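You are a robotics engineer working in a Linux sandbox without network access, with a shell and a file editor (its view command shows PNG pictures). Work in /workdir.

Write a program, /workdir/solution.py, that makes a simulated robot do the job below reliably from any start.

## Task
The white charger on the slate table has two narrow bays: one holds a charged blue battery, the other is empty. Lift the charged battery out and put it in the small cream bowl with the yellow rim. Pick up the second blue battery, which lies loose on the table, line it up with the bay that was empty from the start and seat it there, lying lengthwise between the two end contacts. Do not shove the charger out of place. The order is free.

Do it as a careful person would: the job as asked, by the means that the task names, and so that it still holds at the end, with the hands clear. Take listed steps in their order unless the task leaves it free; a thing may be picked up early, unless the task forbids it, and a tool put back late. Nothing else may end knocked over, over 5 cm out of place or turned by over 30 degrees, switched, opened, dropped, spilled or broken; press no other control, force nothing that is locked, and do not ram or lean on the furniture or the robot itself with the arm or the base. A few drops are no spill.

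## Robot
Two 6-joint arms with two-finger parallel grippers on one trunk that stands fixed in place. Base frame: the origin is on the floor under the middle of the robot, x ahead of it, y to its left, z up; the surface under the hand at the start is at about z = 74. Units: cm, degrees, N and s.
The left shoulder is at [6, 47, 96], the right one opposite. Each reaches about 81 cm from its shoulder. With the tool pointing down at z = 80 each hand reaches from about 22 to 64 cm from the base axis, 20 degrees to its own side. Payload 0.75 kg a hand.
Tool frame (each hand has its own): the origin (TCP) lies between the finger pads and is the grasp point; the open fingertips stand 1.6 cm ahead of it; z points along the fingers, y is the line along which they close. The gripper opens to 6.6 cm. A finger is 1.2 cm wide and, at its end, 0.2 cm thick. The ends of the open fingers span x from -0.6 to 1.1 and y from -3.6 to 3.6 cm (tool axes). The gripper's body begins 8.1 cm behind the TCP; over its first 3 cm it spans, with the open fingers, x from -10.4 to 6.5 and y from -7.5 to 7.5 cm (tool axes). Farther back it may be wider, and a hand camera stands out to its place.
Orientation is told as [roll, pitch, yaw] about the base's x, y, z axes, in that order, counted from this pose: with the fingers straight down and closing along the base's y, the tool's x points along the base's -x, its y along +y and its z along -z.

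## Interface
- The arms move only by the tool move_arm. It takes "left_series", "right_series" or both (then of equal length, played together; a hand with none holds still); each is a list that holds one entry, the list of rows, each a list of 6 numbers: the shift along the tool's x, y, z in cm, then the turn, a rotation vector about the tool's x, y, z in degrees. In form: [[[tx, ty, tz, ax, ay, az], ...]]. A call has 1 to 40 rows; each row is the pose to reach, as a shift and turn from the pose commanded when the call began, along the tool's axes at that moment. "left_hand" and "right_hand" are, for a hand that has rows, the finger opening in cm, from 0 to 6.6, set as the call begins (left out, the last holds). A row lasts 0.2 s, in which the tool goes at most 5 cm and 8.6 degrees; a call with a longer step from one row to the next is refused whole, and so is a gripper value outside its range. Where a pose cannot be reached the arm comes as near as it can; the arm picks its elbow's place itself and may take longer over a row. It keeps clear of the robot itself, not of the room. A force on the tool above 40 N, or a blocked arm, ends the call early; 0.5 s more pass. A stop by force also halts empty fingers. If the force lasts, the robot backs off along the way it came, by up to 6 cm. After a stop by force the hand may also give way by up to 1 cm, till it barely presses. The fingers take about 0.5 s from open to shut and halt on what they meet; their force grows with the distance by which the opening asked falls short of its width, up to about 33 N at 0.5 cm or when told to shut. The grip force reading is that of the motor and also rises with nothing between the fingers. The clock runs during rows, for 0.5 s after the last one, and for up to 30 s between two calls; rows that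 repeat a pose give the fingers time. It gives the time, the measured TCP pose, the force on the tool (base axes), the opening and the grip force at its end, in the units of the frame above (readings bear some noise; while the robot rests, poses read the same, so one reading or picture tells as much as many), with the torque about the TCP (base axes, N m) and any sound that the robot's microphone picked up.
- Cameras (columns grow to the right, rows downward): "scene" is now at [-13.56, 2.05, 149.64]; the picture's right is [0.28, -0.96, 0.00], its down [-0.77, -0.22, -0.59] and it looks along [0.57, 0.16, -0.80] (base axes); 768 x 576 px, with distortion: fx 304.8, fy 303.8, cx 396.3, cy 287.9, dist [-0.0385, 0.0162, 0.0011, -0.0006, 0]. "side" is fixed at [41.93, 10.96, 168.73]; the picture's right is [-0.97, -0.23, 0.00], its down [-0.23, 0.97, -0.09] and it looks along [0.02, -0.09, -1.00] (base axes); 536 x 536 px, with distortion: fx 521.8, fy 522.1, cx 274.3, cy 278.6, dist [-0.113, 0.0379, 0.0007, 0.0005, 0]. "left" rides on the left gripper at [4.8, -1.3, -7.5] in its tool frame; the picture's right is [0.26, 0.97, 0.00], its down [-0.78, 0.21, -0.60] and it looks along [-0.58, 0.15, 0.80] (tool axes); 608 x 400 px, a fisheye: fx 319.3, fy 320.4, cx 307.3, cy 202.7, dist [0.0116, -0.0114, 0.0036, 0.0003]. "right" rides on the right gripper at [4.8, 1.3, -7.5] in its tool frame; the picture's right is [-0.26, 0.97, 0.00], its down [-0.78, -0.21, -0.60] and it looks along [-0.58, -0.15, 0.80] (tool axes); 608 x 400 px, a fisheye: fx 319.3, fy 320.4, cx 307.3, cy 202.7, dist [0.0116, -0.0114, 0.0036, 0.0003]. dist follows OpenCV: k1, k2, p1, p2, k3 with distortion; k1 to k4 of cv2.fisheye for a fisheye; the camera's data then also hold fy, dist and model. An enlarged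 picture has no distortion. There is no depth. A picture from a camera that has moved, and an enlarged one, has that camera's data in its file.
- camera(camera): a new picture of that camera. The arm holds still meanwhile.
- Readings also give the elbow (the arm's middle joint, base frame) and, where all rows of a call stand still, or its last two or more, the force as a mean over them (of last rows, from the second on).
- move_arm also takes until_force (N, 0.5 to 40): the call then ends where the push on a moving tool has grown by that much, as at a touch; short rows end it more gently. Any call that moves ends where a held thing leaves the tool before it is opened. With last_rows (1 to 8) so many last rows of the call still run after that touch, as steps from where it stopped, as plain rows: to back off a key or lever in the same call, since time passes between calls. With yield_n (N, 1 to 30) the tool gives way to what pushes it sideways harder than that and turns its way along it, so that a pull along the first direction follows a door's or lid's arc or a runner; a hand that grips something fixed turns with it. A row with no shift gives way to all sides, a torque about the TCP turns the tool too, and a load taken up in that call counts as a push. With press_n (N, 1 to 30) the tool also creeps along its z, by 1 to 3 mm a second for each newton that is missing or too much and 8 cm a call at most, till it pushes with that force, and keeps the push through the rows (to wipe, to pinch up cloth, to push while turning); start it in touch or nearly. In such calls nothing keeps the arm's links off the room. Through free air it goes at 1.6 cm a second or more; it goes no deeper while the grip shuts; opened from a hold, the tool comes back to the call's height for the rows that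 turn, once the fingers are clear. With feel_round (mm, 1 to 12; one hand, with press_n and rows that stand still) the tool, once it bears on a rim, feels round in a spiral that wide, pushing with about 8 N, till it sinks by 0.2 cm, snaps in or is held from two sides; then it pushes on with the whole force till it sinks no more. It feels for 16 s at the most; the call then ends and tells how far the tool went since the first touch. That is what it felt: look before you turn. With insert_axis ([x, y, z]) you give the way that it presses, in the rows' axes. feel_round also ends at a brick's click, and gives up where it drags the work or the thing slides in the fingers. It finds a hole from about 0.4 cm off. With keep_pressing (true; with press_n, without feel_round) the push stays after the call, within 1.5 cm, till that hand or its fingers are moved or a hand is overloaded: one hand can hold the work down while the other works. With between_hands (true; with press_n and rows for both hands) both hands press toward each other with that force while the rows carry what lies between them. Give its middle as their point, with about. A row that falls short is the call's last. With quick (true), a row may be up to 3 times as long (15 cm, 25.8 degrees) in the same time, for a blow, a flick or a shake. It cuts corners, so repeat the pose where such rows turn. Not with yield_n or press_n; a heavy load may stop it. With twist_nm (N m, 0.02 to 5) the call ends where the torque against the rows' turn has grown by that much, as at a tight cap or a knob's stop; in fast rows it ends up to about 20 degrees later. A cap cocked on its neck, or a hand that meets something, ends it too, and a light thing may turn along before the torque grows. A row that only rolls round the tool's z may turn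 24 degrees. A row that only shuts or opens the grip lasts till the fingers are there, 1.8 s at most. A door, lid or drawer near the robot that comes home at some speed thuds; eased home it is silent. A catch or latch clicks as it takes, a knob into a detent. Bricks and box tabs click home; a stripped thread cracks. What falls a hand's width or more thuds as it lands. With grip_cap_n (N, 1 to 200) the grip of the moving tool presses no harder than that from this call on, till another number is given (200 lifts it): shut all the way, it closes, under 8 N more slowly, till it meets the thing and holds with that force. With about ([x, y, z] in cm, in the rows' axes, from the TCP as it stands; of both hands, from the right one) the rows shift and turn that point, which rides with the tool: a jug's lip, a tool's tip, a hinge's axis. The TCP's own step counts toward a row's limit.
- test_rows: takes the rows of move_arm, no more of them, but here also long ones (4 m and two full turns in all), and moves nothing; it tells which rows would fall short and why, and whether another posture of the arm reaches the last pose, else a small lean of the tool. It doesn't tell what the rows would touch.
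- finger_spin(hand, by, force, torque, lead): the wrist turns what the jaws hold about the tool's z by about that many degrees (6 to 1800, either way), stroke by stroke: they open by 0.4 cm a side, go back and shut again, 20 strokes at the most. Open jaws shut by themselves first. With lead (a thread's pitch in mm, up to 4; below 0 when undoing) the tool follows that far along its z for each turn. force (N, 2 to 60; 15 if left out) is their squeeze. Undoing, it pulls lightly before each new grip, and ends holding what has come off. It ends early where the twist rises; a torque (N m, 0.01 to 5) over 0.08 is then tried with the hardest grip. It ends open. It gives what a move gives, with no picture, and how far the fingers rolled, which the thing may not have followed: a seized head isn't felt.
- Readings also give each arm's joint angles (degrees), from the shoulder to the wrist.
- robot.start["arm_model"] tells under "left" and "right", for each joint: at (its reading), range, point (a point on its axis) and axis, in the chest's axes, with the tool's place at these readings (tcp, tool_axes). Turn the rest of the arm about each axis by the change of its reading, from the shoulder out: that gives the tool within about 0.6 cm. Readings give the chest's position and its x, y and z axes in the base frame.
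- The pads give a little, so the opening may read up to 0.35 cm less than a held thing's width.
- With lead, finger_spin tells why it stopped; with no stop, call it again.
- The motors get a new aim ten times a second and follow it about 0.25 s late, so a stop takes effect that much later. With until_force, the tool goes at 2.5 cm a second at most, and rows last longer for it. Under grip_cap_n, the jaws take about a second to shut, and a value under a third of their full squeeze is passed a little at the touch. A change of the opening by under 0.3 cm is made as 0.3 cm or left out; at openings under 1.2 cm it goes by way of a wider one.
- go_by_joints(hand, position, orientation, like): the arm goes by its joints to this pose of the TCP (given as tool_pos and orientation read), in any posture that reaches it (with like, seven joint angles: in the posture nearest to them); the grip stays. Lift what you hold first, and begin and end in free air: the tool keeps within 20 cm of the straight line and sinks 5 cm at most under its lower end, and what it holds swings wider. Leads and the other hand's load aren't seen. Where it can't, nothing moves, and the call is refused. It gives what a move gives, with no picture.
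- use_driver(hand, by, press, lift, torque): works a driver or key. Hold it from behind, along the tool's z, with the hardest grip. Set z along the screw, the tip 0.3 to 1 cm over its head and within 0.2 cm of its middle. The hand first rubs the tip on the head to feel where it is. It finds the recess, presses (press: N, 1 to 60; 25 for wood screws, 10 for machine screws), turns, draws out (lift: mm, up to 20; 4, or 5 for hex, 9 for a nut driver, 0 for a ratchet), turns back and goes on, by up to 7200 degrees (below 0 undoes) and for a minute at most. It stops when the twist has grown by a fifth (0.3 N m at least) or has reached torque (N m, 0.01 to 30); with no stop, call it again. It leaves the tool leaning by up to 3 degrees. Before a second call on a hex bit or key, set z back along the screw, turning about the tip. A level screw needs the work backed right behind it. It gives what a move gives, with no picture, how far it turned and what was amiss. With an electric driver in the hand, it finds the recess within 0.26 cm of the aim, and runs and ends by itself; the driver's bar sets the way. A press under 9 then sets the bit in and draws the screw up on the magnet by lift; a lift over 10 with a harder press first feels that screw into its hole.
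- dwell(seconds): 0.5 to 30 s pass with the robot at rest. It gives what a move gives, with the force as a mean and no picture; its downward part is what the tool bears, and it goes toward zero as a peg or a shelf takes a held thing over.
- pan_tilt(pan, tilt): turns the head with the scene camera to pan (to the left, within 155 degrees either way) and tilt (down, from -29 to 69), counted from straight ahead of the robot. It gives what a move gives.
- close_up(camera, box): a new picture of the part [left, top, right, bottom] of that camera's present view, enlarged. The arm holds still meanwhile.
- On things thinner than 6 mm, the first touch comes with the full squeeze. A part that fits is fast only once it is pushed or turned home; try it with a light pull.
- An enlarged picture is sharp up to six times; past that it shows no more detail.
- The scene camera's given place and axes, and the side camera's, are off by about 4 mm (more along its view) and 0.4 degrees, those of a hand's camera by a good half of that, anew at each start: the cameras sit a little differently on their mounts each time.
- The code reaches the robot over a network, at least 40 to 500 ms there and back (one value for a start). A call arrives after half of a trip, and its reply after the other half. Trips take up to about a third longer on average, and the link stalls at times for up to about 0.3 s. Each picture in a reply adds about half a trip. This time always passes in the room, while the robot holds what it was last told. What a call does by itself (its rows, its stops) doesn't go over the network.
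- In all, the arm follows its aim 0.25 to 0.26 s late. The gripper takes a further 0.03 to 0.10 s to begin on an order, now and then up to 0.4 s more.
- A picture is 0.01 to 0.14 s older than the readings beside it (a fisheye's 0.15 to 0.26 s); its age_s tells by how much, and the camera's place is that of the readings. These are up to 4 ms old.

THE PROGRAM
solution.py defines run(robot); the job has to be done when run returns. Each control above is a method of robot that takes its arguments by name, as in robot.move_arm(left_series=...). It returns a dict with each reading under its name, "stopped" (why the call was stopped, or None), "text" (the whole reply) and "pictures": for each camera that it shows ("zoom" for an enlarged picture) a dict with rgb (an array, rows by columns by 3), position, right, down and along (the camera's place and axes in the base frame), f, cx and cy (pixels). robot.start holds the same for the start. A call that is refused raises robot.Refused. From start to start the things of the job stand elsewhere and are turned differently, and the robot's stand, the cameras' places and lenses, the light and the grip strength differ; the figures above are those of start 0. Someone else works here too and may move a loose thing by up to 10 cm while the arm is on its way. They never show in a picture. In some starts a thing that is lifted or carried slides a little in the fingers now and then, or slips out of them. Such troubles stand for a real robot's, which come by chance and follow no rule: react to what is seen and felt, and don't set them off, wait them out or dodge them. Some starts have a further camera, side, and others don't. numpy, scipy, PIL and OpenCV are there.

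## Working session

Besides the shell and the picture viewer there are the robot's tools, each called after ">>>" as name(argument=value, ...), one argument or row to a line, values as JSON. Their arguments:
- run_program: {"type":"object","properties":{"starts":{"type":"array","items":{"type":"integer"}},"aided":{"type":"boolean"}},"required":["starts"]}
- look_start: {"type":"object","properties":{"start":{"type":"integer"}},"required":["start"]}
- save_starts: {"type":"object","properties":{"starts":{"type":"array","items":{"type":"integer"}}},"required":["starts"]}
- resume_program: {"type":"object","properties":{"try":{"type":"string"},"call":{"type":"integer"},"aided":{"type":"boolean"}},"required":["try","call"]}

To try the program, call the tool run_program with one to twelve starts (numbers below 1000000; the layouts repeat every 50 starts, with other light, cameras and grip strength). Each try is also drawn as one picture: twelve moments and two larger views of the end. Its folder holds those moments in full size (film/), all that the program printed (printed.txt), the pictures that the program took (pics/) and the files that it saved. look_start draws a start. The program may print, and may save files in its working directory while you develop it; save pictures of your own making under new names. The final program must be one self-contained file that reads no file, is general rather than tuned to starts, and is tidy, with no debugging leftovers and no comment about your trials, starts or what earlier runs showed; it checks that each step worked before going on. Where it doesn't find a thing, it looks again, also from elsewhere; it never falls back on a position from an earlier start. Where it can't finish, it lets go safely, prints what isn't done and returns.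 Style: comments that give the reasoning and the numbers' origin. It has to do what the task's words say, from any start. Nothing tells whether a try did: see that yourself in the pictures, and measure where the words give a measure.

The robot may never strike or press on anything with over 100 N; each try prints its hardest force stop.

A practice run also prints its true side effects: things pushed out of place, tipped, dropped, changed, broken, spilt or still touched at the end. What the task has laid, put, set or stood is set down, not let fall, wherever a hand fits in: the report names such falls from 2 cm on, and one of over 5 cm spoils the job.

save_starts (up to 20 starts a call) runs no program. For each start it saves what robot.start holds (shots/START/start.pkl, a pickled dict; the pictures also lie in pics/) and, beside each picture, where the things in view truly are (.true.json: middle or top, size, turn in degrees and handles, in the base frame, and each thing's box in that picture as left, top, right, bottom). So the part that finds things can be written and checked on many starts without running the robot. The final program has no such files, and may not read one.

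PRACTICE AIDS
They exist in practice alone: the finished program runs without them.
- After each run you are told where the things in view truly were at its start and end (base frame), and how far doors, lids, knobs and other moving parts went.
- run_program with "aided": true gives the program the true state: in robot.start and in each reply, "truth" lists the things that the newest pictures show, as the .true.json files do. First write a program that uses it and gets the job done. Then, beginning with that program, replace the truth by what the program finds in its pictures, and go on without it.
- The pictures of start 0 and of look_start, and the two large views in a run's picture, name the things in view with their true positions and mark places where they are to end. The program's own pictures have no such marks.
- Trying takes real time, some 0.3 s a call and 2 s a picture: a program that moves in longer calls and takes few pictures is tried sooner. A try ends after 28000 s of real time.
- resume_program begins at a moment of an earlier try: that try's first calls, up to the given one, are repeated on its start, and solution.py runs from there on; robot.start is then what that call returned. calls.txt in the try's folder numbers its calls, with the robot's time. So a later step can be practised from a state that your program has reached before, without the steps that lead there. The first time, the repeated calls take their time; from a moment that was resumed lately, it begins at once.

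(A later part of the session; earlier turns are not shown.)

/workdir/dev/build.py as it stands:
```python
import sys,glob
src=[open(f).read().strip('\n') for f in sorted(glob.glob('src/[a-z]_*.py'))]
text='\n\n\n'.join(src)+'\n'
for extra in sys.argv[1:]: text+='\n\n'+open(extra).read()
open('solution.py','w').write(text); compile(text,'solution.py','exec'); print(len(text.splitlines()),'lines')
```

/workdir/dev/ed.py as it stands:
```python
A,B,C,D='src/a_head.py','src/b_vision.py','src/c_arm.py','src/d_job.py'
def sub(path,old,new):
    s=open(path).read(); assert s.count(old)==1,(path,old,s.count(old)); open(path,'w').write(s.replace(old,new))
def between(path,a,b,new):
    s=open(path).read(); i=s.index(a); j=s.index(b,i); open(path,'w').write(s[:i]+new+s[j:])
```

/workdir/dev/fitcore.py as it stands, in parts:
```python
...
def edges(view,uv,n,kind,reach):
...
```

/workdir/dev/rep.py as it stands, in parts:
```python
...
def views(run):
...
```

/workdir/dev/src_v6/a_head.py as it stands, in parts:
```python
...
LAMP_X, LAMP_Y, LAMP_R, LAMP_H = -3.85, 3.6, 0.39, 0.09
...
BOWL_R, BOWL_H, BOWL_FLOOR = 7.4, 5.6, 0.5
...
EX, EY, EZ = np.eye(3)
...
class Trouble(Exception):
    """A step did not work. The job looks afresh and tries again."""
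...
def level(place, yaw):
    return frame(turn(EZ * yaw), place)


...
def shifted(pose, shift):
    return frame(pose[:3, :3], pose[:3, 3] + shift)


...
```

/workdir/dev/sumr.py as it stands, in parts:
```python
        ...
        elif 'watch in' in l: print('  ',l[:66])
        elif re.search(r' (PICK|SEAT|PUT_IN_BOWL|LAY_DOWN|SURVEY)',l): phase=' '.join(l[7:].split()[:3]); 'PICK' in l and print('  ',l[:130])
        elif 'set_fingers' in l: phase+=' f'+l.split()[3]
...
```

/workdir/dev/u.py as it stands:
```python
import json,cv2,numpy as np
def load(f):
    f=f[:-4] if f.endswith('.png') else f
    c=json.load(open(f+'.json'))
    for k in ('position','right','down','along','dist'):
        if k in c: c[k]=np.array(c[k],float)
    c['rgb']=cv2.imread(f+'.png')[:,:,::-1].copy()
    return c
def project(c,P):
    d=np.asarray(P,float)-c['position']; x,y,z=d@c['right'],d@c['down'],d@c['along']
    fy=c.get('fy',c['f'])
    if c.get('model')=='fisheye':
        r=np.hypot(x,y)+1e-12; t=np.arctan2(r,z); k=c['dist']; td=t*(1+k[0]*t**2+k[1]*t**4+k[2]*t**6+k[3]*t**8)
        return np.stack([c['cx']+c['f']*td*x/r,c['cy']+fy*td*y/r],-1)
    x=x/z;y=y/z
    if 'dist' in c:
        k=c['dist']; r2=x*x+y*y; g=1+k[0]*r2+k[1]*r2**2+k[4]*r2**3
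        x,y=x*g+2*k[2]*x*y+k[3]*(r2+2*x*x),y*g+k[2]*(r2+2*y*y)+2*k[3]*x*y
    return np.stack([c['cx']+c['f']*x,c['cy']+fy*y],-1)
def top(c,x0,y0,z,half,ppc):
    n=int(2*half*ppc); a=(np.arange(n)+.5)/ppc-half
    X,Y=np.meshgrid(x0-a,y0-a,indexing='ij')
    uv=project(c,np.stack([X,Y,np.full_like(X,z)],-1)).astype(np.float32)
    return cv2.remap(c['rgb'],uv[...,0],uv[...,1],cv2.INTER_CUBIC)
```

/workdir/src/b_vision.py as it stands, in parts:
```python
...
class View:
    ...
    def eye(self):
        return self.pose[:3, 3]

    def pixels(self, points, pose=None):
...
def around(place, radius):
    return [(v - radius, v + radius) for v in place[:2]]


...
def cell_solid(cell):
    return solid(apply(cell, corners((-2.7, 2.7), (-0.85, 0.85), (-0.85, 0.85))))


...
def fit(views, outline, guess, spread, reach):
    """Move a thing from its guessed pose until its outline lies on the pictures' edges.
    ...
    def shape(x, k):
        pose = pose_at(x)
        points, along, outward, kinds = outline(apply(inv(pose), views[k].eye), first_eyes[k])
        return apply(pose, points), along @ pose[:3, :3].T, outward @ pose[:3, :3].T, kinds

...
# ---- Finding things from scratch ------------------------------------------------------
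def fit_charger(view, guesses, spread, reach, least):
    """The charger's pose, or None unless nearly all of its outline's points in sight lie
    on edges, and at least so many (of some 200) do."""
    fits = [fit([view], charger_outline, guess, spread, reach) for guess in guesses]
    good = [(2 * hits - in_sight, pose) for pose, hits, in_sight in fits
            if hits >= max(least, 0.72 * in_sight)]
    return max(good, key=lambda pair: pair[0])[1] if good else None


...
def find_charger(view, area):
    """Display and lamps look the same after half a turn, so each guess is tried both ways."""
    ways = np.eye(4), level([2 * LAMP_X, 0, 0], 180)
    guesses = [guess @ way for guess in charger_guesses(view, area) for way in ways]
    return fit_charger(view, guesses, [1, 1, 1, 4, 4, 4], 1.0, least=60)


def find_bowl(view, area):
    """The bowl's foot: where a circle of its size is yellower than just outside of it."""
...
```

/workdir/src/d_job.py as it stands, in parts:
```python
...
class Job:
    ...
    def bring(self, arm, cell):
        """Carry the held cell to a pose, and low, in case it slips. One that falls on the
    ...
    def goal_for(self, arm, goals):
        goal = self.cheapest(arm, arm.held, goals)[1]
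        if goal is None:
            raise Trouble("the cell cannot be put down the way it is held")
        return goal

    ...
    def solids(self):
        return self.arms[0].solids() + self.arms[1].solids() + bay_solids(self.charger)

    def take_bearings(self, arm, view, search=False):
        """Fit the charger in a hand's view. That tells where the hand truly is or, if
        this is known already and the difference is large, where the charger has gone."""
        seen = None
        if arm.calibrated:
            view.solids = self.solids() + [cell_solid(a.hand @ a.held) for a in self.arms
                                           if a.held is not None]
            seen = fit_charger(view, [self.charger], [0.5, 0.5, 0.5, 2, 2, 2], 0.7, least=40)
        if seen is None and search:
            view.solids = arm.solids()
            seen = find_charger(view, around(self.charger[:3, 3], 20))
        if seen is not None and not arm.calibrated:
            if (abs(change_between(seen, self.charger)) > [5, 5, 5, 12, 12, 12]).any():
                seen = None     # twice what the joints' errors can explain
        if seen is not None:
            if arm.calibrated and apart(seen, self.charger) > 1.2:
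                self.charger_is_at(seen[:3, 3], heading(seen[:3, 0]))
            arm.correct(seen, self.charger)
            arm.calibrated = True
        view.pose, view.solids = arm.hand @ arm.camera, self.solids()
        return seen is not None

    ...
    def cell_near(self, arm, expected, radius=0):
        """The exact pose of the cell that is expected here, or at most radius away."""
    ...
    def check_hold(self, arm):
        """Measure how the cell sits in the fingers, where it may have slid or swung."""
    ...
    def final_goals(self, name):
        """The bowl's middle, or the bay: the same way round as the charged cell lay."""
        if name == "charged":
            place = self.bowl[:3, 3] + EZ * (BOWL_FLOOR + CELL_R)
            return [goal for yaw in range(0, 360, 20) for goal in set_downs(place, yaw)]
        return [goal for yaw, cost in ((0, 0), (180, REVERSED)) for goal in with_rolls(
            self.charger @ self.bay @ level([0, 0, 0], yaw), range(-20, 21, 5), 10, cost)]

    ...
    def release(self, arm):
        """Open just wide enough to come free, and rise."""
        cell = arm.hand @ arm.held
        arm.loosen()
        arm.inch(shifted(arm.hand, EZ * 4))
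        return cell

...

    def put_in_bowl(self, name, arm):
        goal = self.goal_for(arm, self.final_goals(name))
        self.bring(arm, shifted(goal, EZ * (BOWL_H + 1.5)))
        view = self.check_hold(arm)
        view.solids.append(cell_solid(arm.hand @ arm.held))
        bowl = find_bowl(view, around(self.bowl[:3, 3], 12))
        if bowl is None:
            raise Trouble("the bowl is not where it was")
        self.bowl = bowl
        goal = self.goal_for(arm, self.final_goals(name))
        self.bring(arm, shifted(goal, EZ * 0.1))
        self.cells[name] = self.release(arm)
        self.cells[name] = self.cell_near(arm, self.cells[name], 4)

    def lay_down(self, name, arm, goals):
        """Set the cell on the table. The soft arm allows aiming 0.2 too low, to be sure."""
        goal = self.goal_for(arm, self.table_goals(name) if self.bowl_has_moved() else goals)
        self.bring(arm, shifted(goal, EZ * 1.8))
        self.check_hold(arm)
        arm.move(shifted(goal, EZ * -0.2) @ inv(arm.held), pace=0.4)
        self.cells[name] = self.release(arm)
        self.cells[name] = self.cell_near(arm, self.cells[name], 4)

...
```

```bash
cd /workdir; cat dev/rep.py; ls runs/022* -d; grep -n -B12 -A3 "TROUBLE" runs/022_start112/dev.txt | cut -c1-220 | head -80
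```

```text
import sys,pickle,glob,re,time; sys.path.insert(0,'dev')
exec('\n'.join(open(f).read() for f in sorted(glob.glob('src/[a-z]_*.py'))))
import u
np.set_printoptions(precision=2,suppress=True,linewidth=200,floatmode='fixed',sign=' ')
def views(run):
    d=pickle.load(open(run+'/dev.pkl','rb')); files=[f for f in sorted(glob.glob(run+'/pics/*.png')) if '/000_' not in f]
    out={}
    uniq={}
    for n,pose,solids in d['views']: uniq[n]=(n,pose,solids)
    assert len(uniq)==len(files),(len(uniq),len(files))
    for (n,pose,solids),f in zip([uniq[k] for k in sorted(uniq)],files):
        v=View(u.load(f),pose); v.solids=solids; v.file=f; out[n]=v
    return out
def ps(p): return 'None' if p is None else f"{p[:3,3]} h{heading(p[:3,0]):.1f} t{np.degrees(np.arcsin(p[2,0])):.1f}"
def thumb(v,pose,outline,size=400,margin=0.7):
    e=apply(inv(pose),v.eye); pts=apply(pose,outline(e,e)[0]); px=v.pixels(pts); seen=v.sees(pts)
    lo=px.min(0); hi=px.max(0); c=(lo+hi)/2; h=max((hi-lo).max()*margin,20); k=size/2/h
    im=cv2.warpAffine(np.ascontiguousarray(v.lens['rgb'][:,:,::-1]),np.array([[k,0,size/2-k*c[0]],[0,k,size/2-k*c[1]]]),(size,size),flags=cv2.INTER_CUBIC)
    for q,s in zip(px,seen): cv2.circle(im,tuple(int(x) for x in ((q-c)*k+size/2)*16),14,(0,255,0) if s else (0,0,255),-1,cv2.LINE_AA,4)
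    return im
runs/022_start112
runs/022_start113
runs/022_start114
runs/022_start115
runs/022_start116
runs/022_start117
runs/022_start118
runs/022_start119
runs/022_start120
runs/022_start121
runs/022_start122
runs/022_start123
262- 191.9       truth [([48.7, 11.5, 75.2], -90.0, 66), ([29.9, 0.2, 76.5], -90.0, 8)] [('bowl', [48.6, 10.9]), ('rger', [44.7, -10.0])]
263- 191.9     fit#96 cell 79/98 [29.84 -0.00 76.32] h-0.2 t-0.4 moved [ 0.04  0.00 -0.09 -0.00  0.20 -0.21]
264- 191.9     fit#96 cell 79/98 [29.84 -0.00 76.32] h-0.2 t-0.4 moved [ 0.04  0.00 -0.09 -0.00  0.20 -0.21]
265- 191.9   check_hold held [-0.07 -0.03 -0.20] axis [-0.98 -0.01  0.18] open 1.28 
266- 194.9   move right err [-0.10 -0.03  0.03 -0.08  0.23 -0.23] 
267- 196.7   set_fingers right 2.23 -> 2.28 F 0.2 
268- 200.2   inch right SW err [-0.11 -0.10 -0.05 -0.20  0.26 -0.12] dz -0.05 F [ 3.10  7.00 -7.40] 
269- 200.2       truth [([48.7, 11.5, 75.2], -90.0, 66), ([29.9, 0.2, 74.7], -90.0, 9)] [('bowl', [48.6, 10.9]), ('rger', [44.7, -10.0])]
270- 200.2     cells#100 ['[29.93 -0.04 74.54] h0.0 t0.0 L0.99']
271- 200.2     fit#100 cell 89/98 [ 29.87   0.01  74.51] h0.0 t-0.0 moved [-0.06  0.04 -0.03 -0.00  0.01  0.00]
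272- 200.2     fit#100 cell 89/98 [ 29.87   0.01  74.51] h0.0 t-0.0 moved [-0.06  0.04 -0.03 -0.00  0.01  0.00]
273- 200.2     fit#100 cell 57/98 [ 31.02   0.03  74.68] h-179.9 t-0.0 moved [-0.20  0.06  0.14  0.00 -0.00  0.06]
274: 200.2 TROUBLE Trouble('the charger is not where it was')
275- 200.2 SURVEY
276- 205.8   travel left to [  36.00   36.00  104.00] err [-0.14  0.02 -0.09  0.02 -0.07 -0.01] q [ 20  -8 100   0  86  23] 
277- 211.8   travel right to [ 36.00 -36.00 104.00] err [ 0.00  0.09 -0.03 -0.07 -0.17 -0.01] q [21 -6 98 -1 89 24] 
```

```bash
cd /workdir; sed -n 274,400p runs/022_start112/dev.txt | grep -n -B14 -A1 "TROUBLE" | cut -c1-200 | tail -40; grep -n "charger [0-9]*/" runs/022_start112/dev.txt | cut -c1-140 | tail -60
```

```text
1: 200.2 TROUBLE Trouble('the charger is not where it was')
2- 200.2 SURVEY
35:  23.4     fit#13 charger 199/200 [ 44.29 -10.05  75.74] h-1.5 t-1.9 moved [-0.02  0.07 -0.26 -0.87  1.92 -1.44]
36:  23.4     fit#13 charger 20/170 [ 43.47 -12.12  76.14] h-44.4 t1.1 moved [ 0.06  0.40  0.14  0.31 -1.89  3.66]
37:  23.4     fit#13 charger 22/162 [38.45 -6.79 76.15] h131.0 t0.3 moved [ 0.19  0.01  0.15  0.12  0.34 -1.01]
38:  23.4     fit#13 charger 17/170 [43.53 -8.01 75.71] h35.5 t-3.3 moved [ 0.11  0.11 -0.29 -3.25  1.69 -0.48]
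39:  23.4     fit#13 charger 17/167 [ 37.12 -12.58  76.25] h-147.9 t-0.8 moved [-0.07  0.07  0.25  0.34 -0.76 -3.92]
57:  41.7     fit#17 charger 82/83 [ 44.65 -10.29  75.87] h0.0 t0.1 moved [ 0.03 -0.17 -0.13 -0.44 -0.08  0.04]
65:  45.3     fit#20 charger 54/54 [ 44.59 -10.13  76.01] h-0.2 t-0.1 moved [-0.02 -0.01  0.01  0.07  0.06 -0.21]
71:  47.2     fit#22 charger 53/53 [ 44.61 -10.11  76.01] h0.0 t-0.1 moved [-0.01  0.01  0.01 -0.07  0.14  0.02]
77:  49.8     fit#24 charger 66/66 [ 44.68 -10.12  75.99] h-0.0 t0.0 moved [ 0.06 -0.00 -0.01  0.24 -0.01 -0.02]
84:  53.6     fit#27 charger 52/52 [ 44.55 -10.12  76.00] h0.1 t0.0 moved [-0.06  0.00 -0.00 -0.05 -0.02  0.10]
171: 130.0     fit#61 charger 192/197 [ 44.64 -10.17  76.02] h-0.1 t-0.1 moved [ 0.03 -0.05  0.02 -0.10  0.05 -0.11]
207: 165.8     fit#79 charger 154/176 [ 44.55 -10.07  75.99] h0.0 t-0.1 moved [-0.07  0.05 -0.01  0.09  0.15  0.04]
210: 165.8     fit#80 charger 113/113 [ 44.65 -10.16  75.99] h0.0 t0.1 moved [ 0.03 -0.04 -0.01 -0.02 -0.12  0.03]
224: 175.6     fit#87 charger 152/176 [ 44.64 -10.15  75.99] h-0.0 t0.1 moved [ 0.03 -0.03 -0.01 -0.06 -0.11 -0.00]
227: 175.6     fit#88 charger 106/106 [ 44.63 -10.09  76.00] h-0.0 t-0.1 moved [ 0.01  0.03  0.00  0.05  0.08 -0.01]
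236: 178.4     fit#90 charger 114/175 [ 44.61 -10.11  75.99] h-0.0 t-0.1 moved [-0.01  0.00 -0.01 -0.03  0.06 -0.01]
237: 178.4     fit#90 charger 55/161 [36.97 -9.80 76.23] h179.7 t-1.1 moved [-0.05 -0.48  0.23  0.46 -1.13 11.75]
238: 178.4     fit#90 charger 114/200 [ 44.61 -10.11  75.99] h-0.0 t-0.1 moved [ 0.06  0.81 -0.01 -0.00  0.10 11.97]
239: 178.4     fit#90 charger 11/146 [37.52 -8.44 75.92] h126.6 t2.1 moved [-0.30 -0.32 -0.08  1.22  1.88  0.64]
240: 178.4     fit#90 charger 10/170 [ 42.03 -14.40  76.11] h-55.1 t0.3 moved [-0.31 -0.05  0.11  1.28 -2.37 -1.11]
241: 178.4     fit#90 charger 16/142 [ 36.90 -11.86  76.05] h-149.6 t7.4 moved [-0.12 -0.14  0.05 -4.84  5.72  0.50]
242: 178.4     fit#90 charger 14/170 [43.57 -8.36 75.74] h28.8 t3.9 moved [-0.12 -0.49 -0.26  4.16 -2.13 -1.14]
243: 178.4     fit#90 charger 17/170 [39.87 -6.52 77.01] h86.9 t2.3 moved [ 0.05 -0.00  1.01  2.24 -1.19  2.85]
244: 178.4     fit#90 charger 18/170 [ 38.90 -14.60  76.23] h-100.1 t-3.2 moved [-0.11 -0.42  0.23  3.20 -0.00 -4.13]
246: 178.4     fit#91 charger 116/175 [ 44.60 -10.06  76.03] h0.0 t0.1 moved [-0.02  0.06  0.03  0.11 -0.09  0.02]
247: 178.4     fit#91 charger 62/200 [36.94 -9.82 76.14] h179.6 t-1.5 moved [-0.08 -0.50  0.14  0.34 -1.57 11.62]
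248: 178.4     fit#91 charger 119/200 [ 44.60 -10.06  76.03] h-0.0 t0.0 moved [ 0.05  0.86  0.03  0.14 -0.06 11.97]
249: 178.4     fit#91 charger 16/170 [37.47 -8.52 75.93] h127.6 t1.4 moved [-0.35 -0.40 -0.07  1.49  0.35  1.59]
250: 178.4     fit#91 charger 20/170 [ 41.93 -14.59  75.89] h-55.1 t-0.2 moved [-0.41 -0.24 -0.11  1.82 -2.25 -1.14]
251: 178.4     fit#91 charger 18/170 [ 36.90 -11.11  75.86] h-151.7 t-2.8 moved [-0.12  0.21 -0.14  2.08 -2.01 -1.67]
252: 178.4     fit#91 charger 21/170 [43.52 -7.48 76.18] h25.5 t3.3 moved [-0.17 -0.01  0.18 -0.34 -3.87 -4.57]
253: 178.4     fit#91 charger 32/206 [39.94 -8.23 75.63] h82.9 t4.0 moved [ 0.12 -1.31 -0.37  3.96 -0.26 -1.11]
254: 178.4     fit#91 charger 29/206 [ 38.84 -15.09  75.91] h-99.4 t-0.8 moved [-0.17 -0.51 -0.09  0.76 -0.71 -3.42]
279: 211.8     fit#103 charger 168/170 [ 44.75 -10.14  75.83] h-0.0 t0.2 moved [-0.05 -0.14 -0.17  0.13 -0.21 -0.01]
280: 211.8     fit#103 charger 130/170 [ 37.07 -10.14  75.81] h179.9 t0.3 moved [-0.03 -0.14 -0.19  0.12  0.25 -0.11]
281: 211.8     fit#103 charger 35/170 [43.86 -7.85 75.97] h42.0 t2.0 moved [-0.14  0.55 -0.03 -1.36 -3.90 -0.05]
282: 211.8     fit#103 charger 32/170 [ 37.90 -12.58  76.14] h-139.5 t-2.4 moved [-0.38  0.97  0.14 -0.47 -3.56 -1.59]
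283: 211.8     fit#103 charger 34/170 [ 43.77 -12.28  76.03] h-42.7 t1.7 moved [-0.23 -0.28  0.03  2.07 -4.20 -0.63]
284: 211.8     fit#103 charger 32/170 [37.91 -7.61 76.23] h139.2 t-1.6 moved [-0.37 -0.76  0.23 -0.51 -1.67  1.20]
285: 211.8     fit#103 charger 130/170 [ 37.01 -10.13  75.88] h180.0 t0.3 moved [ 0.21 -0.13 -0.12  0.27  0.29 -0.01]
286: 211.8     fit#103 charger 168/170 [ 44.71 -10.13  75.88] h0.0 t0.2 moved [ 0.21 -0.13 -0.12  0.17 -0.16  0.01]
290: 218.1     fit#105 charger 189/197 [ 44.64 -10.09  75.99] h0.0 t0.0 moved [ 0.03  0.03 -0.01  0.04 -0.02  0.02]
294: 224.6     fit#107 charger 200/200 [44.69 -9.99 76.18] h0.1 t0.2 moved [ 0.07  0.13  0.18  0.22 -0.19  0.09]
304: 224.6     fit#108 charger 185/198 [ 44.57 -10.10  76.04] h-0.1 t-0.1 moved [-0.04  0.02  0.04 -0.01  0.06 -0.05]
339: 258.6     fit#125 charger 166/177 [ 44.64 -10.14  75.93] h-0.0 t0.0 moved [ 0.03 -0.02 -0.07  0.02 -0.00 -0.01]
342: 258.6     fit#126 charger 108/108 [ 44.62 -10.25  75.90] h-0.2 t0.0 moved [ 0.01 -0.13 -0.10 -0.18 -0.01 -0.15]
354: 265.6     fit#131 charger 164/175 [ 44.63 -10.12  76.01] h0.0 t0.0 moved [ 0.01 -0.00  0.01 -0.02 -0.03  0.02]
357: 265.6     fit#132 charger 103/103 [ 44.60 -10.12  76.00] h-0.1 t0.0 moved [-0.01 -0.00 -0.00  0.05 -0.02 -0.05]
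366: 268.4     fit#134 charger 131/174 [ 44.61 -10.11  76.00] h-0.0 t0.0 moved [-0.01  0.01 -0.00  0.15 -0.05 -0.01]
369: 268.4     fit#135 charger 110/110 [ 44.65 -10.12  76.00] h0.0 t0.1 moved [ 0.04  0.00 -0.00  0.21 -0.06  0.06]
382: 284.1     fit#140 charger 168/170 [ 44.73 -10.14  75.86] h-0.0 t0.2 moved [-0.07 -0.14 -0.14  0.14 -0.21 -0.01]
383: 284.1     fit#140 charger 130/170 [ 37.06 -10.13  75.83] h179.8 t0.4 moved [-0.04 -0.13 -0.17  0.05  0.37 -0.15]
384: 284.1     fit#140 charger 44/170 [ 43.80 -12.42  75.98] h-41.8 t1.9 moved [-0.20 -0.42 -0.02  2.05 -4.41  0.23]
385: 284.1     fit#140 charger 30/170 [38.11 -7.61 76.04] h137.5 t-1.9 moved [-0.17 -0.76  0.04 -1.80 -0.89 -0.54]
386: 284.1     fit#140 charger 36/170 [43.88 -7.88 75.95] h42.1 t2.2 moved [-0.12  0.52 -0.05 -1.30 -4.07  0.02]
387: 284.1     fit#140 charger 29/170 [ 37.96 -12.57  76.12] h-139.6 t-1.7 moved [-0.32  0.98  0.12 -0.72 -2.89 -1.59]
388: 284.1     fit#140 charger 129/170 [ 37.00 -10.13  75.90] h179.9 t0.4 moved [ 0.20 -0.13 -0.10  0.18  0.42 -0.07]
389: 284.1     fit#140 charger 168/170 [ 44.68 -10.13  75.92] h-0.0 t0.2 moved [ 0.18 -0.13 -0.08  0.18 -0.16 -0.00]
393: 290.0     fit#142 charger 172/198 [ 44.69 -10.09  76.05] h0.1 t-0.1 moved [ 0.07  0.03  0.05  0.01  0.06  0.16]
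397: 296.8     fit#144 charger 170/170 [44.50 -9.97 76.15] h0.3 t-0.1 moved [-0.12  0.15  0.15 -0.03  0.10  0.31]
```

```bash
cd /workdir; cat > /tmp/k.py <<'E'
exec(open('dev/rep.py').read())
from scipy.spatial import HalfspaceIntersection
from scipy.optimize import linprog
def verts(planes):
    r=linprog([0,0,0,-1],A_ub=np.c_[planes[:,:3],np.ones(len(planes))],b_ub=-planes[:,3],bounds=[(None,None)]*4)
    return HalfspaceIntersection(planes,r.x[:3]).intersections
vs=views('runs/022_start112')
ims=[]
for n in (87,90,91,134):
    v=vs[n]; im=(255*(np.ascontiguousarray(v.lens['rgb'][:,:,::-1])/255.)**0.55).astype(np.uint8)
    k=700/im.shape[0]; im=cv2.resize(im,None,fx=k,fy=k,interpolation=cv2.INTER_CUBIC)
    for s in v.solids[:8]:
        p=verts(s)
        if np.linalg.norm(p.mean(0)-v.eye)<14: continue
        px=(v.pixels(p)*k).astype(np.float32); h=cv2.convexHull(px).astype(int)
        cv2.polylines(im,[h],True,(0,255,0),1,cv2.LINE_AA)
    cv2.putText(im,str(n),(5,20),0,.7,(0,255,255),2); ims.append(im[:700,:700])
cv2.imwrite('/tmp/k.png',np.vstack([np.hstack(ims[:2]),np.hstack(ims[2:])]))
E
python3 /tmp/k.py
```

```text
(no output)
```

View /tmp/k.png

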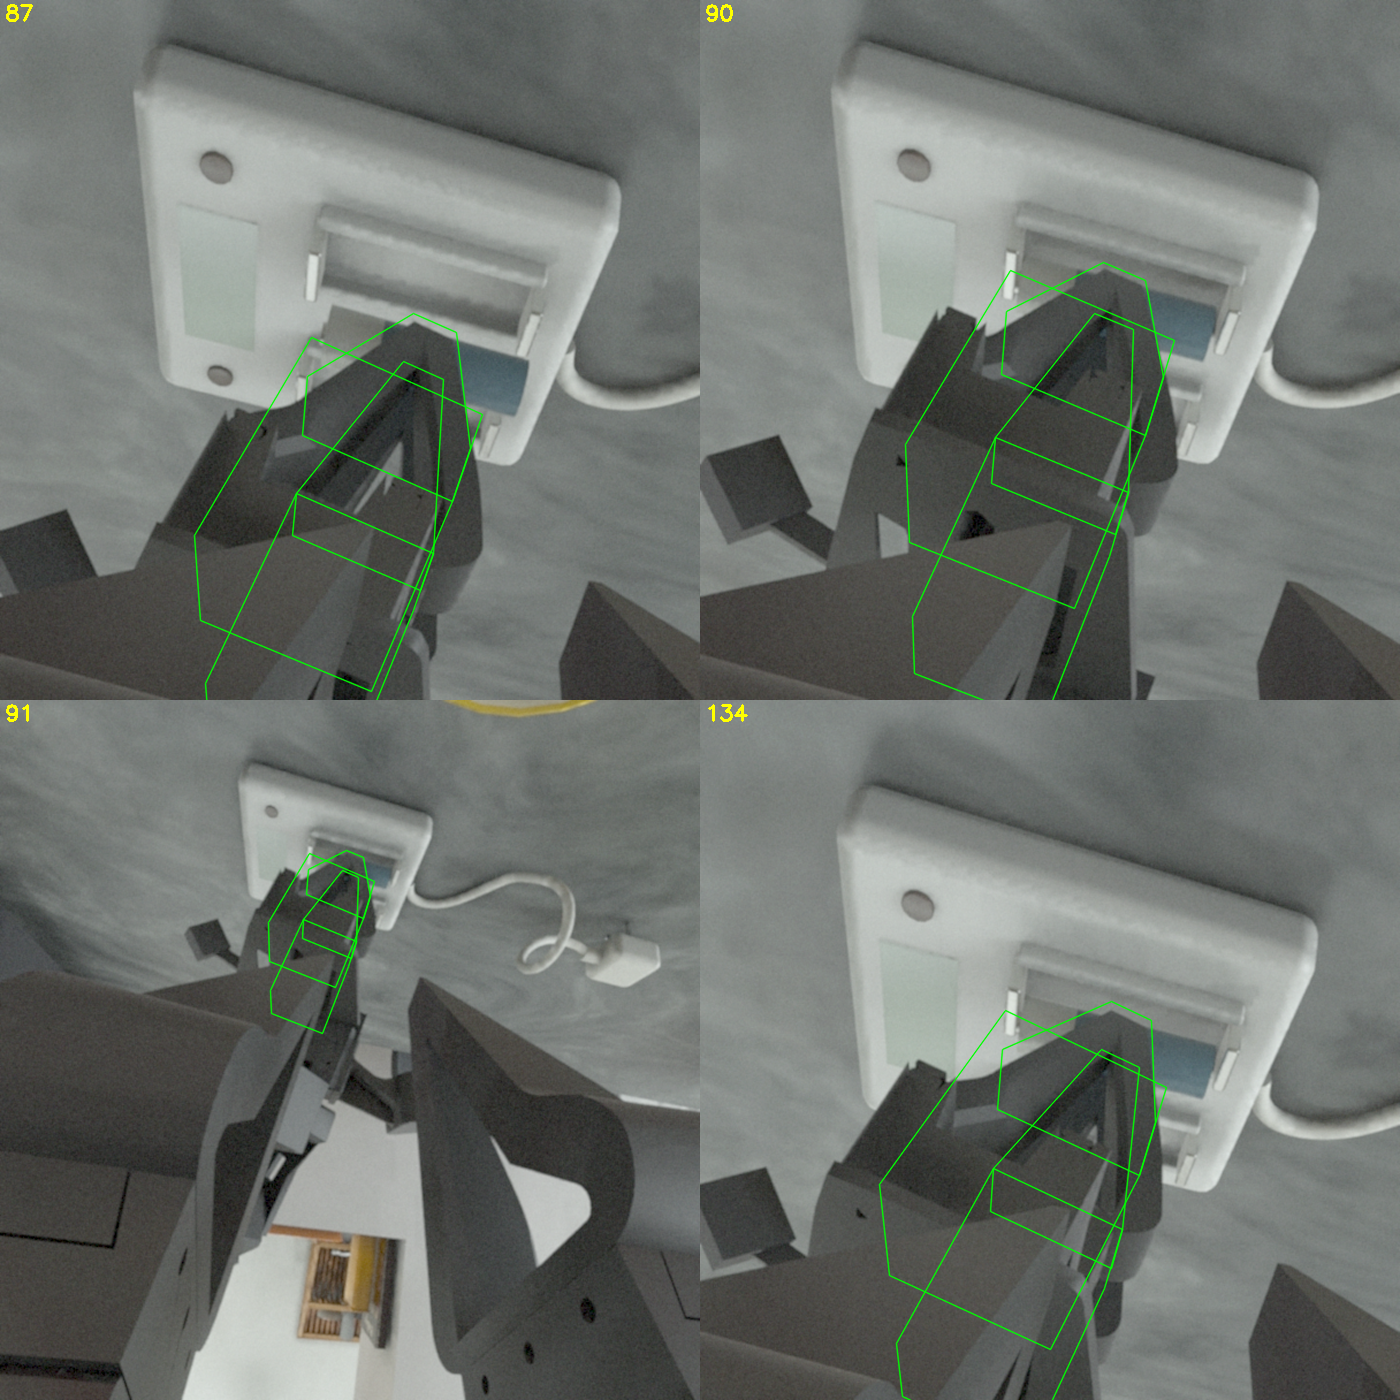

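```bash
cd /workdir; cp -r src dev/src_v7; cat > /tmp/e.py <<'E'
exec(open('dev/ed.py').read())
sub(B,'''def fit_charger(view, guesses, spread, reach, least):
    """The charger's pose, or None unless nearly all of its outline's points in sight lie
    on edges, and at least so many (of some 200) do."""
    fits = [fit([view], charger_outline, guess, spread, reach) for guess in guesses]
    good = [(2 * hits - in_sight, pose) for pose, hits, in_sight in fits
            if hits >= max(least, 0.72 * in_sight)]
    return max(good, key=lambda pair: pair[0])[1] if good else None
''','''def track_charger(view, guess):
    """The pose of a charger that is close to the guess, or None. Of its outline's points,
    a gripper's knuckle may hide a third; a charger that was pushed off matches under half."""
    pose, hits, in_sight = fit([view], charger_outline, guess, [0.5, 0.5, 0.5, 2, 2, 2], 0.7)
    return pose if hits >= max(40, 0.58 * in_sight) else None
''')
sub(B,'''    """Display and lamps look the same after half a turn, so each guess is tried both ways."""
    ways = np.eye(4), level([2 * LAMP_X, 0, 0], 180)
    guesses = [guess @ way for guess in charger_guesses(view, area) for way in ways]
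    return fit_charger(view, guesses, [1, 1, 1, 4, 4, 4], 1.0, least=60)
''','''    """The charger's pose, or None unless nearly all of its outline in sight lies on edges.
    Display and lamps look the same after half a turn, so each guess is tried both ways."""
    ways = np.eye(4), level([2 * LAMP_X, 0, 0], 180)
    fits = [fit([view], charger_outline, guess @ way, [1, 1, 1, 4, 4, 4], 1.0)
            for guess in charger_guesses(view, area) for way in ways]
    good = [(2 * hits - in_sight, pose) for pose, hits, in_sight in fits
            if hits >= max(60, 0.72 * in_sight)]
    return max(good, key=lambda pair: pair[0])[1] if good else None
''')
sub(D,'''seen = fit_charger(view, [self.charger], [0.5, 0.5, 0.5, 2, 2, 2], 0.7, least=40)''','''seen = track_charger(view, self.charger)''')
E
python3 /tmp/e.py; grep -n "fit_charger" src/*.py dev/*.py | head
cat > /tmp/m.py <<'E'
import glob,re,ast,numpy as np
for f in sorted(glob.glob('runs/*/dev.txt')):
    last={}; step=''; lastmove=''; 
    L=open(f).read().splitlines()
    for i,l in enumerate(L):
        m=re.match(r'\s*([\d.]+) ([A-Z_]{4,}.*)',l)
        if m: step=m.group(2)[:30]
        if ' travel ' in l or ' move ' in l: lastmove=l[:70]
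        if 'truth [' in l:
            try: things=ast.literal_eval(l[l.rindex('[(\''):])
            except Exception: continue
            for n,p in things:
                if n in last and np.hypot(*np.subtract(p,last[n]))>1.5: print(f.split('/')[1],n,last[n],'->',p,'|',step,'|',lastmove)
                last[n]=p
E
python3 /tmp/m.py
```

```text
dev/probe3.py:18:        p=fit_charger(v,charger,[.5,.5,.5,2,2,2],0.7); how='direct'
dev/probe3.py:21:                p=fit_charger(v,g,[1,1,1,4,4,4],1.0); how='guess'
016_start15 bowl [37.0, 17.4] -> [29.9, 18.8] | PICK charged left |  133.4   travel left to [ 29.72   0.49  80.20] err [ 0.00  0.11 -0.04 
018_start36 bowl [35.2, 16.3] -> [34.2, 23.9] | PICK loose left |  210.2   travel left to [ 35.40  21.36  80.56] err [-0.04  0.02 -0.13 
020_start52 bowl [37.5, 9.5] -> [39.0, -0.1] | PICK charged left [-0.98  0.00 |  152.8   travel left to [29.15 -3.48 80.05] err [ 0.02  0.00 -0.00 -0.
020_start63 bowl [34.1, 10.8] -> [37.3, 19.2] | PICK charged left [-1.00  0.00 |  243.7   travel left to [29.51 -1.80 79.86] err [ 0.06  0.02 -0.05  0.
021_start102 bowl [37.5, 9.5] -> [41.9, 17.2] | PICK charged left [-1.00  0.00 |   98.7   travel left to [29.48 -1.74 80.02] err [ 0.08  0.17 -0.09  0.
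```

```bash
cd /workdir; cat > /tmp/b.py <<'E'
exec(open('dev/rep.py').read())
from multiprocessing import Pool
def one(run):
    L=open(run+'/dev.txt').read().splitlines(); out=[]
    try: vs=views(run)
    except Exception as e: return [run+' '+repr(e)]
    for i,l in enumerate(L):
        if 'PUT_IN_BOWL' in l:
            b=None
            for m in L[i:i+25]:
                r=re.search(r'bowl#(\d+) \[\s*([-\d.]+)\s+([-\d.]+)',m)
                if r and b is None: b=np.array([float(r.group(2)),float(r.group(3)),74]); n0=int(r.group(1))
                r=re.search(r'cells#(\d+)',m)
                if r and b is not None:
                    v=vs[int(r.group(1))]; t=time.process_time(); f=find_bowl(v,around(b,12))
                    out.append(f"{run} first eye z {vs[n0].eye[2]:.1f} second {v.eye[2]:.1f} -> {None if f is None else f[:2,3]-b[:2]} {time.process_time()-t:.2f}s"); break
    return out
with Pool(4) as p:
    for o in p.map(one,sorted(glob.glob('runs/02[12]_*'))): print(*o,sep='\n')
E
python3 /tmp/b.py
```

```text
runs/021_start100 first eye z 90.8 second 87.6 -> [ 0.25  0.25] 0.26s
runs/021_start101 first eye z 90.7 second 87.1 -> [ 0.00  0.00] 0.18s
runs/021_start102 first eye z 90.3 second 87.3 -> [ 0.00  0.00] 0.33s
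runs/021_start103 first eye z 90.6 second 87.5 -> [ 0.00  0.00] 0.21s
runs/021_start104 first eye z 90.4 second 87.5 -> [ 0.00 -0.25] 0.25s
runs/021_start105 first eye z 90.3 second 87.1 -> [ 0.00  0.00] 0.29s
runs/021_start106 first eye z 90.6 second 87.3 -> [-0.25  0.00] 0.35s
runs/021_start107 first eye z 90.6 second 87.4 -> [ 0.00  0.00] 0.27s
runs/021_start108 first eye z 89.7 second 86.4 -> [-0.25  0.00] 0.19s
runs/021_start109 first eye z 90.4 second 87.3 -> [ 0.00  0.00] 0.31s
runs/021_start110 first eye z 90.6 second 87.5 -> [-0.25  0.00] 0.25s
runs/021_start111 first eye z 90.3 second 86.6 -> [ 0.00  0.00] 0.24s
runs/022_start112 first eye z 90.9 second 87.3 -> [-0.25 -0.25] 0.33s
runs/022_start113 first eye z 89.1 second 86.8 -> [ 0.00  0.00] 0.27s
runs/022_start114 first eye z 90.5 second 88.2 -> [ 0.00  0.00] 0.24s
runs/022_start115 first eye z 90.6 second 87.5 -> [ 0.00  0.00] 0.32s
runs/022_start116 first eye z 91.3 second 87.8 -> [ 0.00  0.00] 0.22s
runs/022_start117 first eye z 91.5 second 88.3 -> [ 0.00  0.00] 0.31s
runs/022_start118 first eye z 91.1 second 87.5 -> [ 0.00  0.00] 0.34s
runs/022_start119 first eye z 90.7 second 88.9 -> [ 0.00  0.00] 0.15s
runs/022_start120 first eye z 90.6 second 87.3 -> [ 0.00  0.00] 0.31s
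runs/022_start121 first eye z 90.4 second 87.6 -> [ 0.00 -0.25] 0.14s
runs/022_start122 first eye z 90.4 second 87.4 -> [ 0.00  0.00] 0.32s
runs/022_start123 first eye z 90.7 second 87.6 -> [ 0.00  0.25] 0.14s
```

```bash
cd /workdir; cat > /tmp/e.py <<'E'
exec(open('dev/ed.py').read())
between(D,'''    def put_in_bowl(self, name, arm):''','''    def lay_down(''','''    def put_in_bowl(self, name, arm):
        """Sink in steps and look at each, as the bowl may be moved until the last moment."""
        def goal_at(height):
            return shifted(self.goal_for(arm, self.final_goals(name)), EZ * height)

        for height in (BOWL_H + 1.5, BOWL_H - 1.5):
            self.bring(arm, goal_at(height))
            view = self.check_hold(arm)
            view.solids.append(cell_solid(arm.hand @ arm.held))
            bowl = find_bowl(view, around(self.bowl[:3, 3], 12))
            if bowl is None:
                raise Trouble("the bowl is not where it was")
            self.bowl = bowl
        self.bring(arm, goal_at(0.1))
        self.cells[name] = self.release(arm)
        self.cells[name] = self.cell_near(arm, self.cells[name], 4)

''')
E
python3 /tmp/e.py; python3 dev/build.py dev/trace.py; cat dev/sumr.py
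```

```text
1617 lines
import sys,re,glob,ast,numpy as np
for run in sys.argv[1:]:
    print('==',run); T=open(run+'/dev.txt').read().splitlines(); last={}; phase=''; cells=None
    for l in T:
        if re.search(r'STOPPED|TROUBLE|LET_GO|DROP',l): print('  ',l[:150].replace('stopped in row','row').replace('; the commanded pose is now the measured one',''))
        elif 'watch in' in l: print('  ',l[:66])
        elif re.search(r' (PICK|SEAT|PUT_IN_BOWL|LAY_DOWN|SURVEY)',l): phase=' '.join(l[7:].split()[:3]); 'PICK' in l and print('  ',l[:130])
        elif 'set_fingers' in l: phase+=' f'+l.split()[3]
        elif 'truth' in l:
            k=l.index('] [') if '] [' in l else None
            if k:
                for n,p in ast.literal_eval(l[k+2:]):
                    if n in last and np.hypot(*np.subtract(p,last[n]))>0.15: print('  ',l[:7],'   MOVED',n,last[n],'->',p,'in',phase)
                    if n not in last or np.hypot(*np.subtract(p,last[n]))>0.15: last[n]=p
        elif 'check_hold' in l and 'v' in __import__('os').environ.get('V',''): print('  ',l[:100])
    print('  ',[x[:30] for x in open(run+'/printed.txt').read().strip().splitlines()[-2:]])
```

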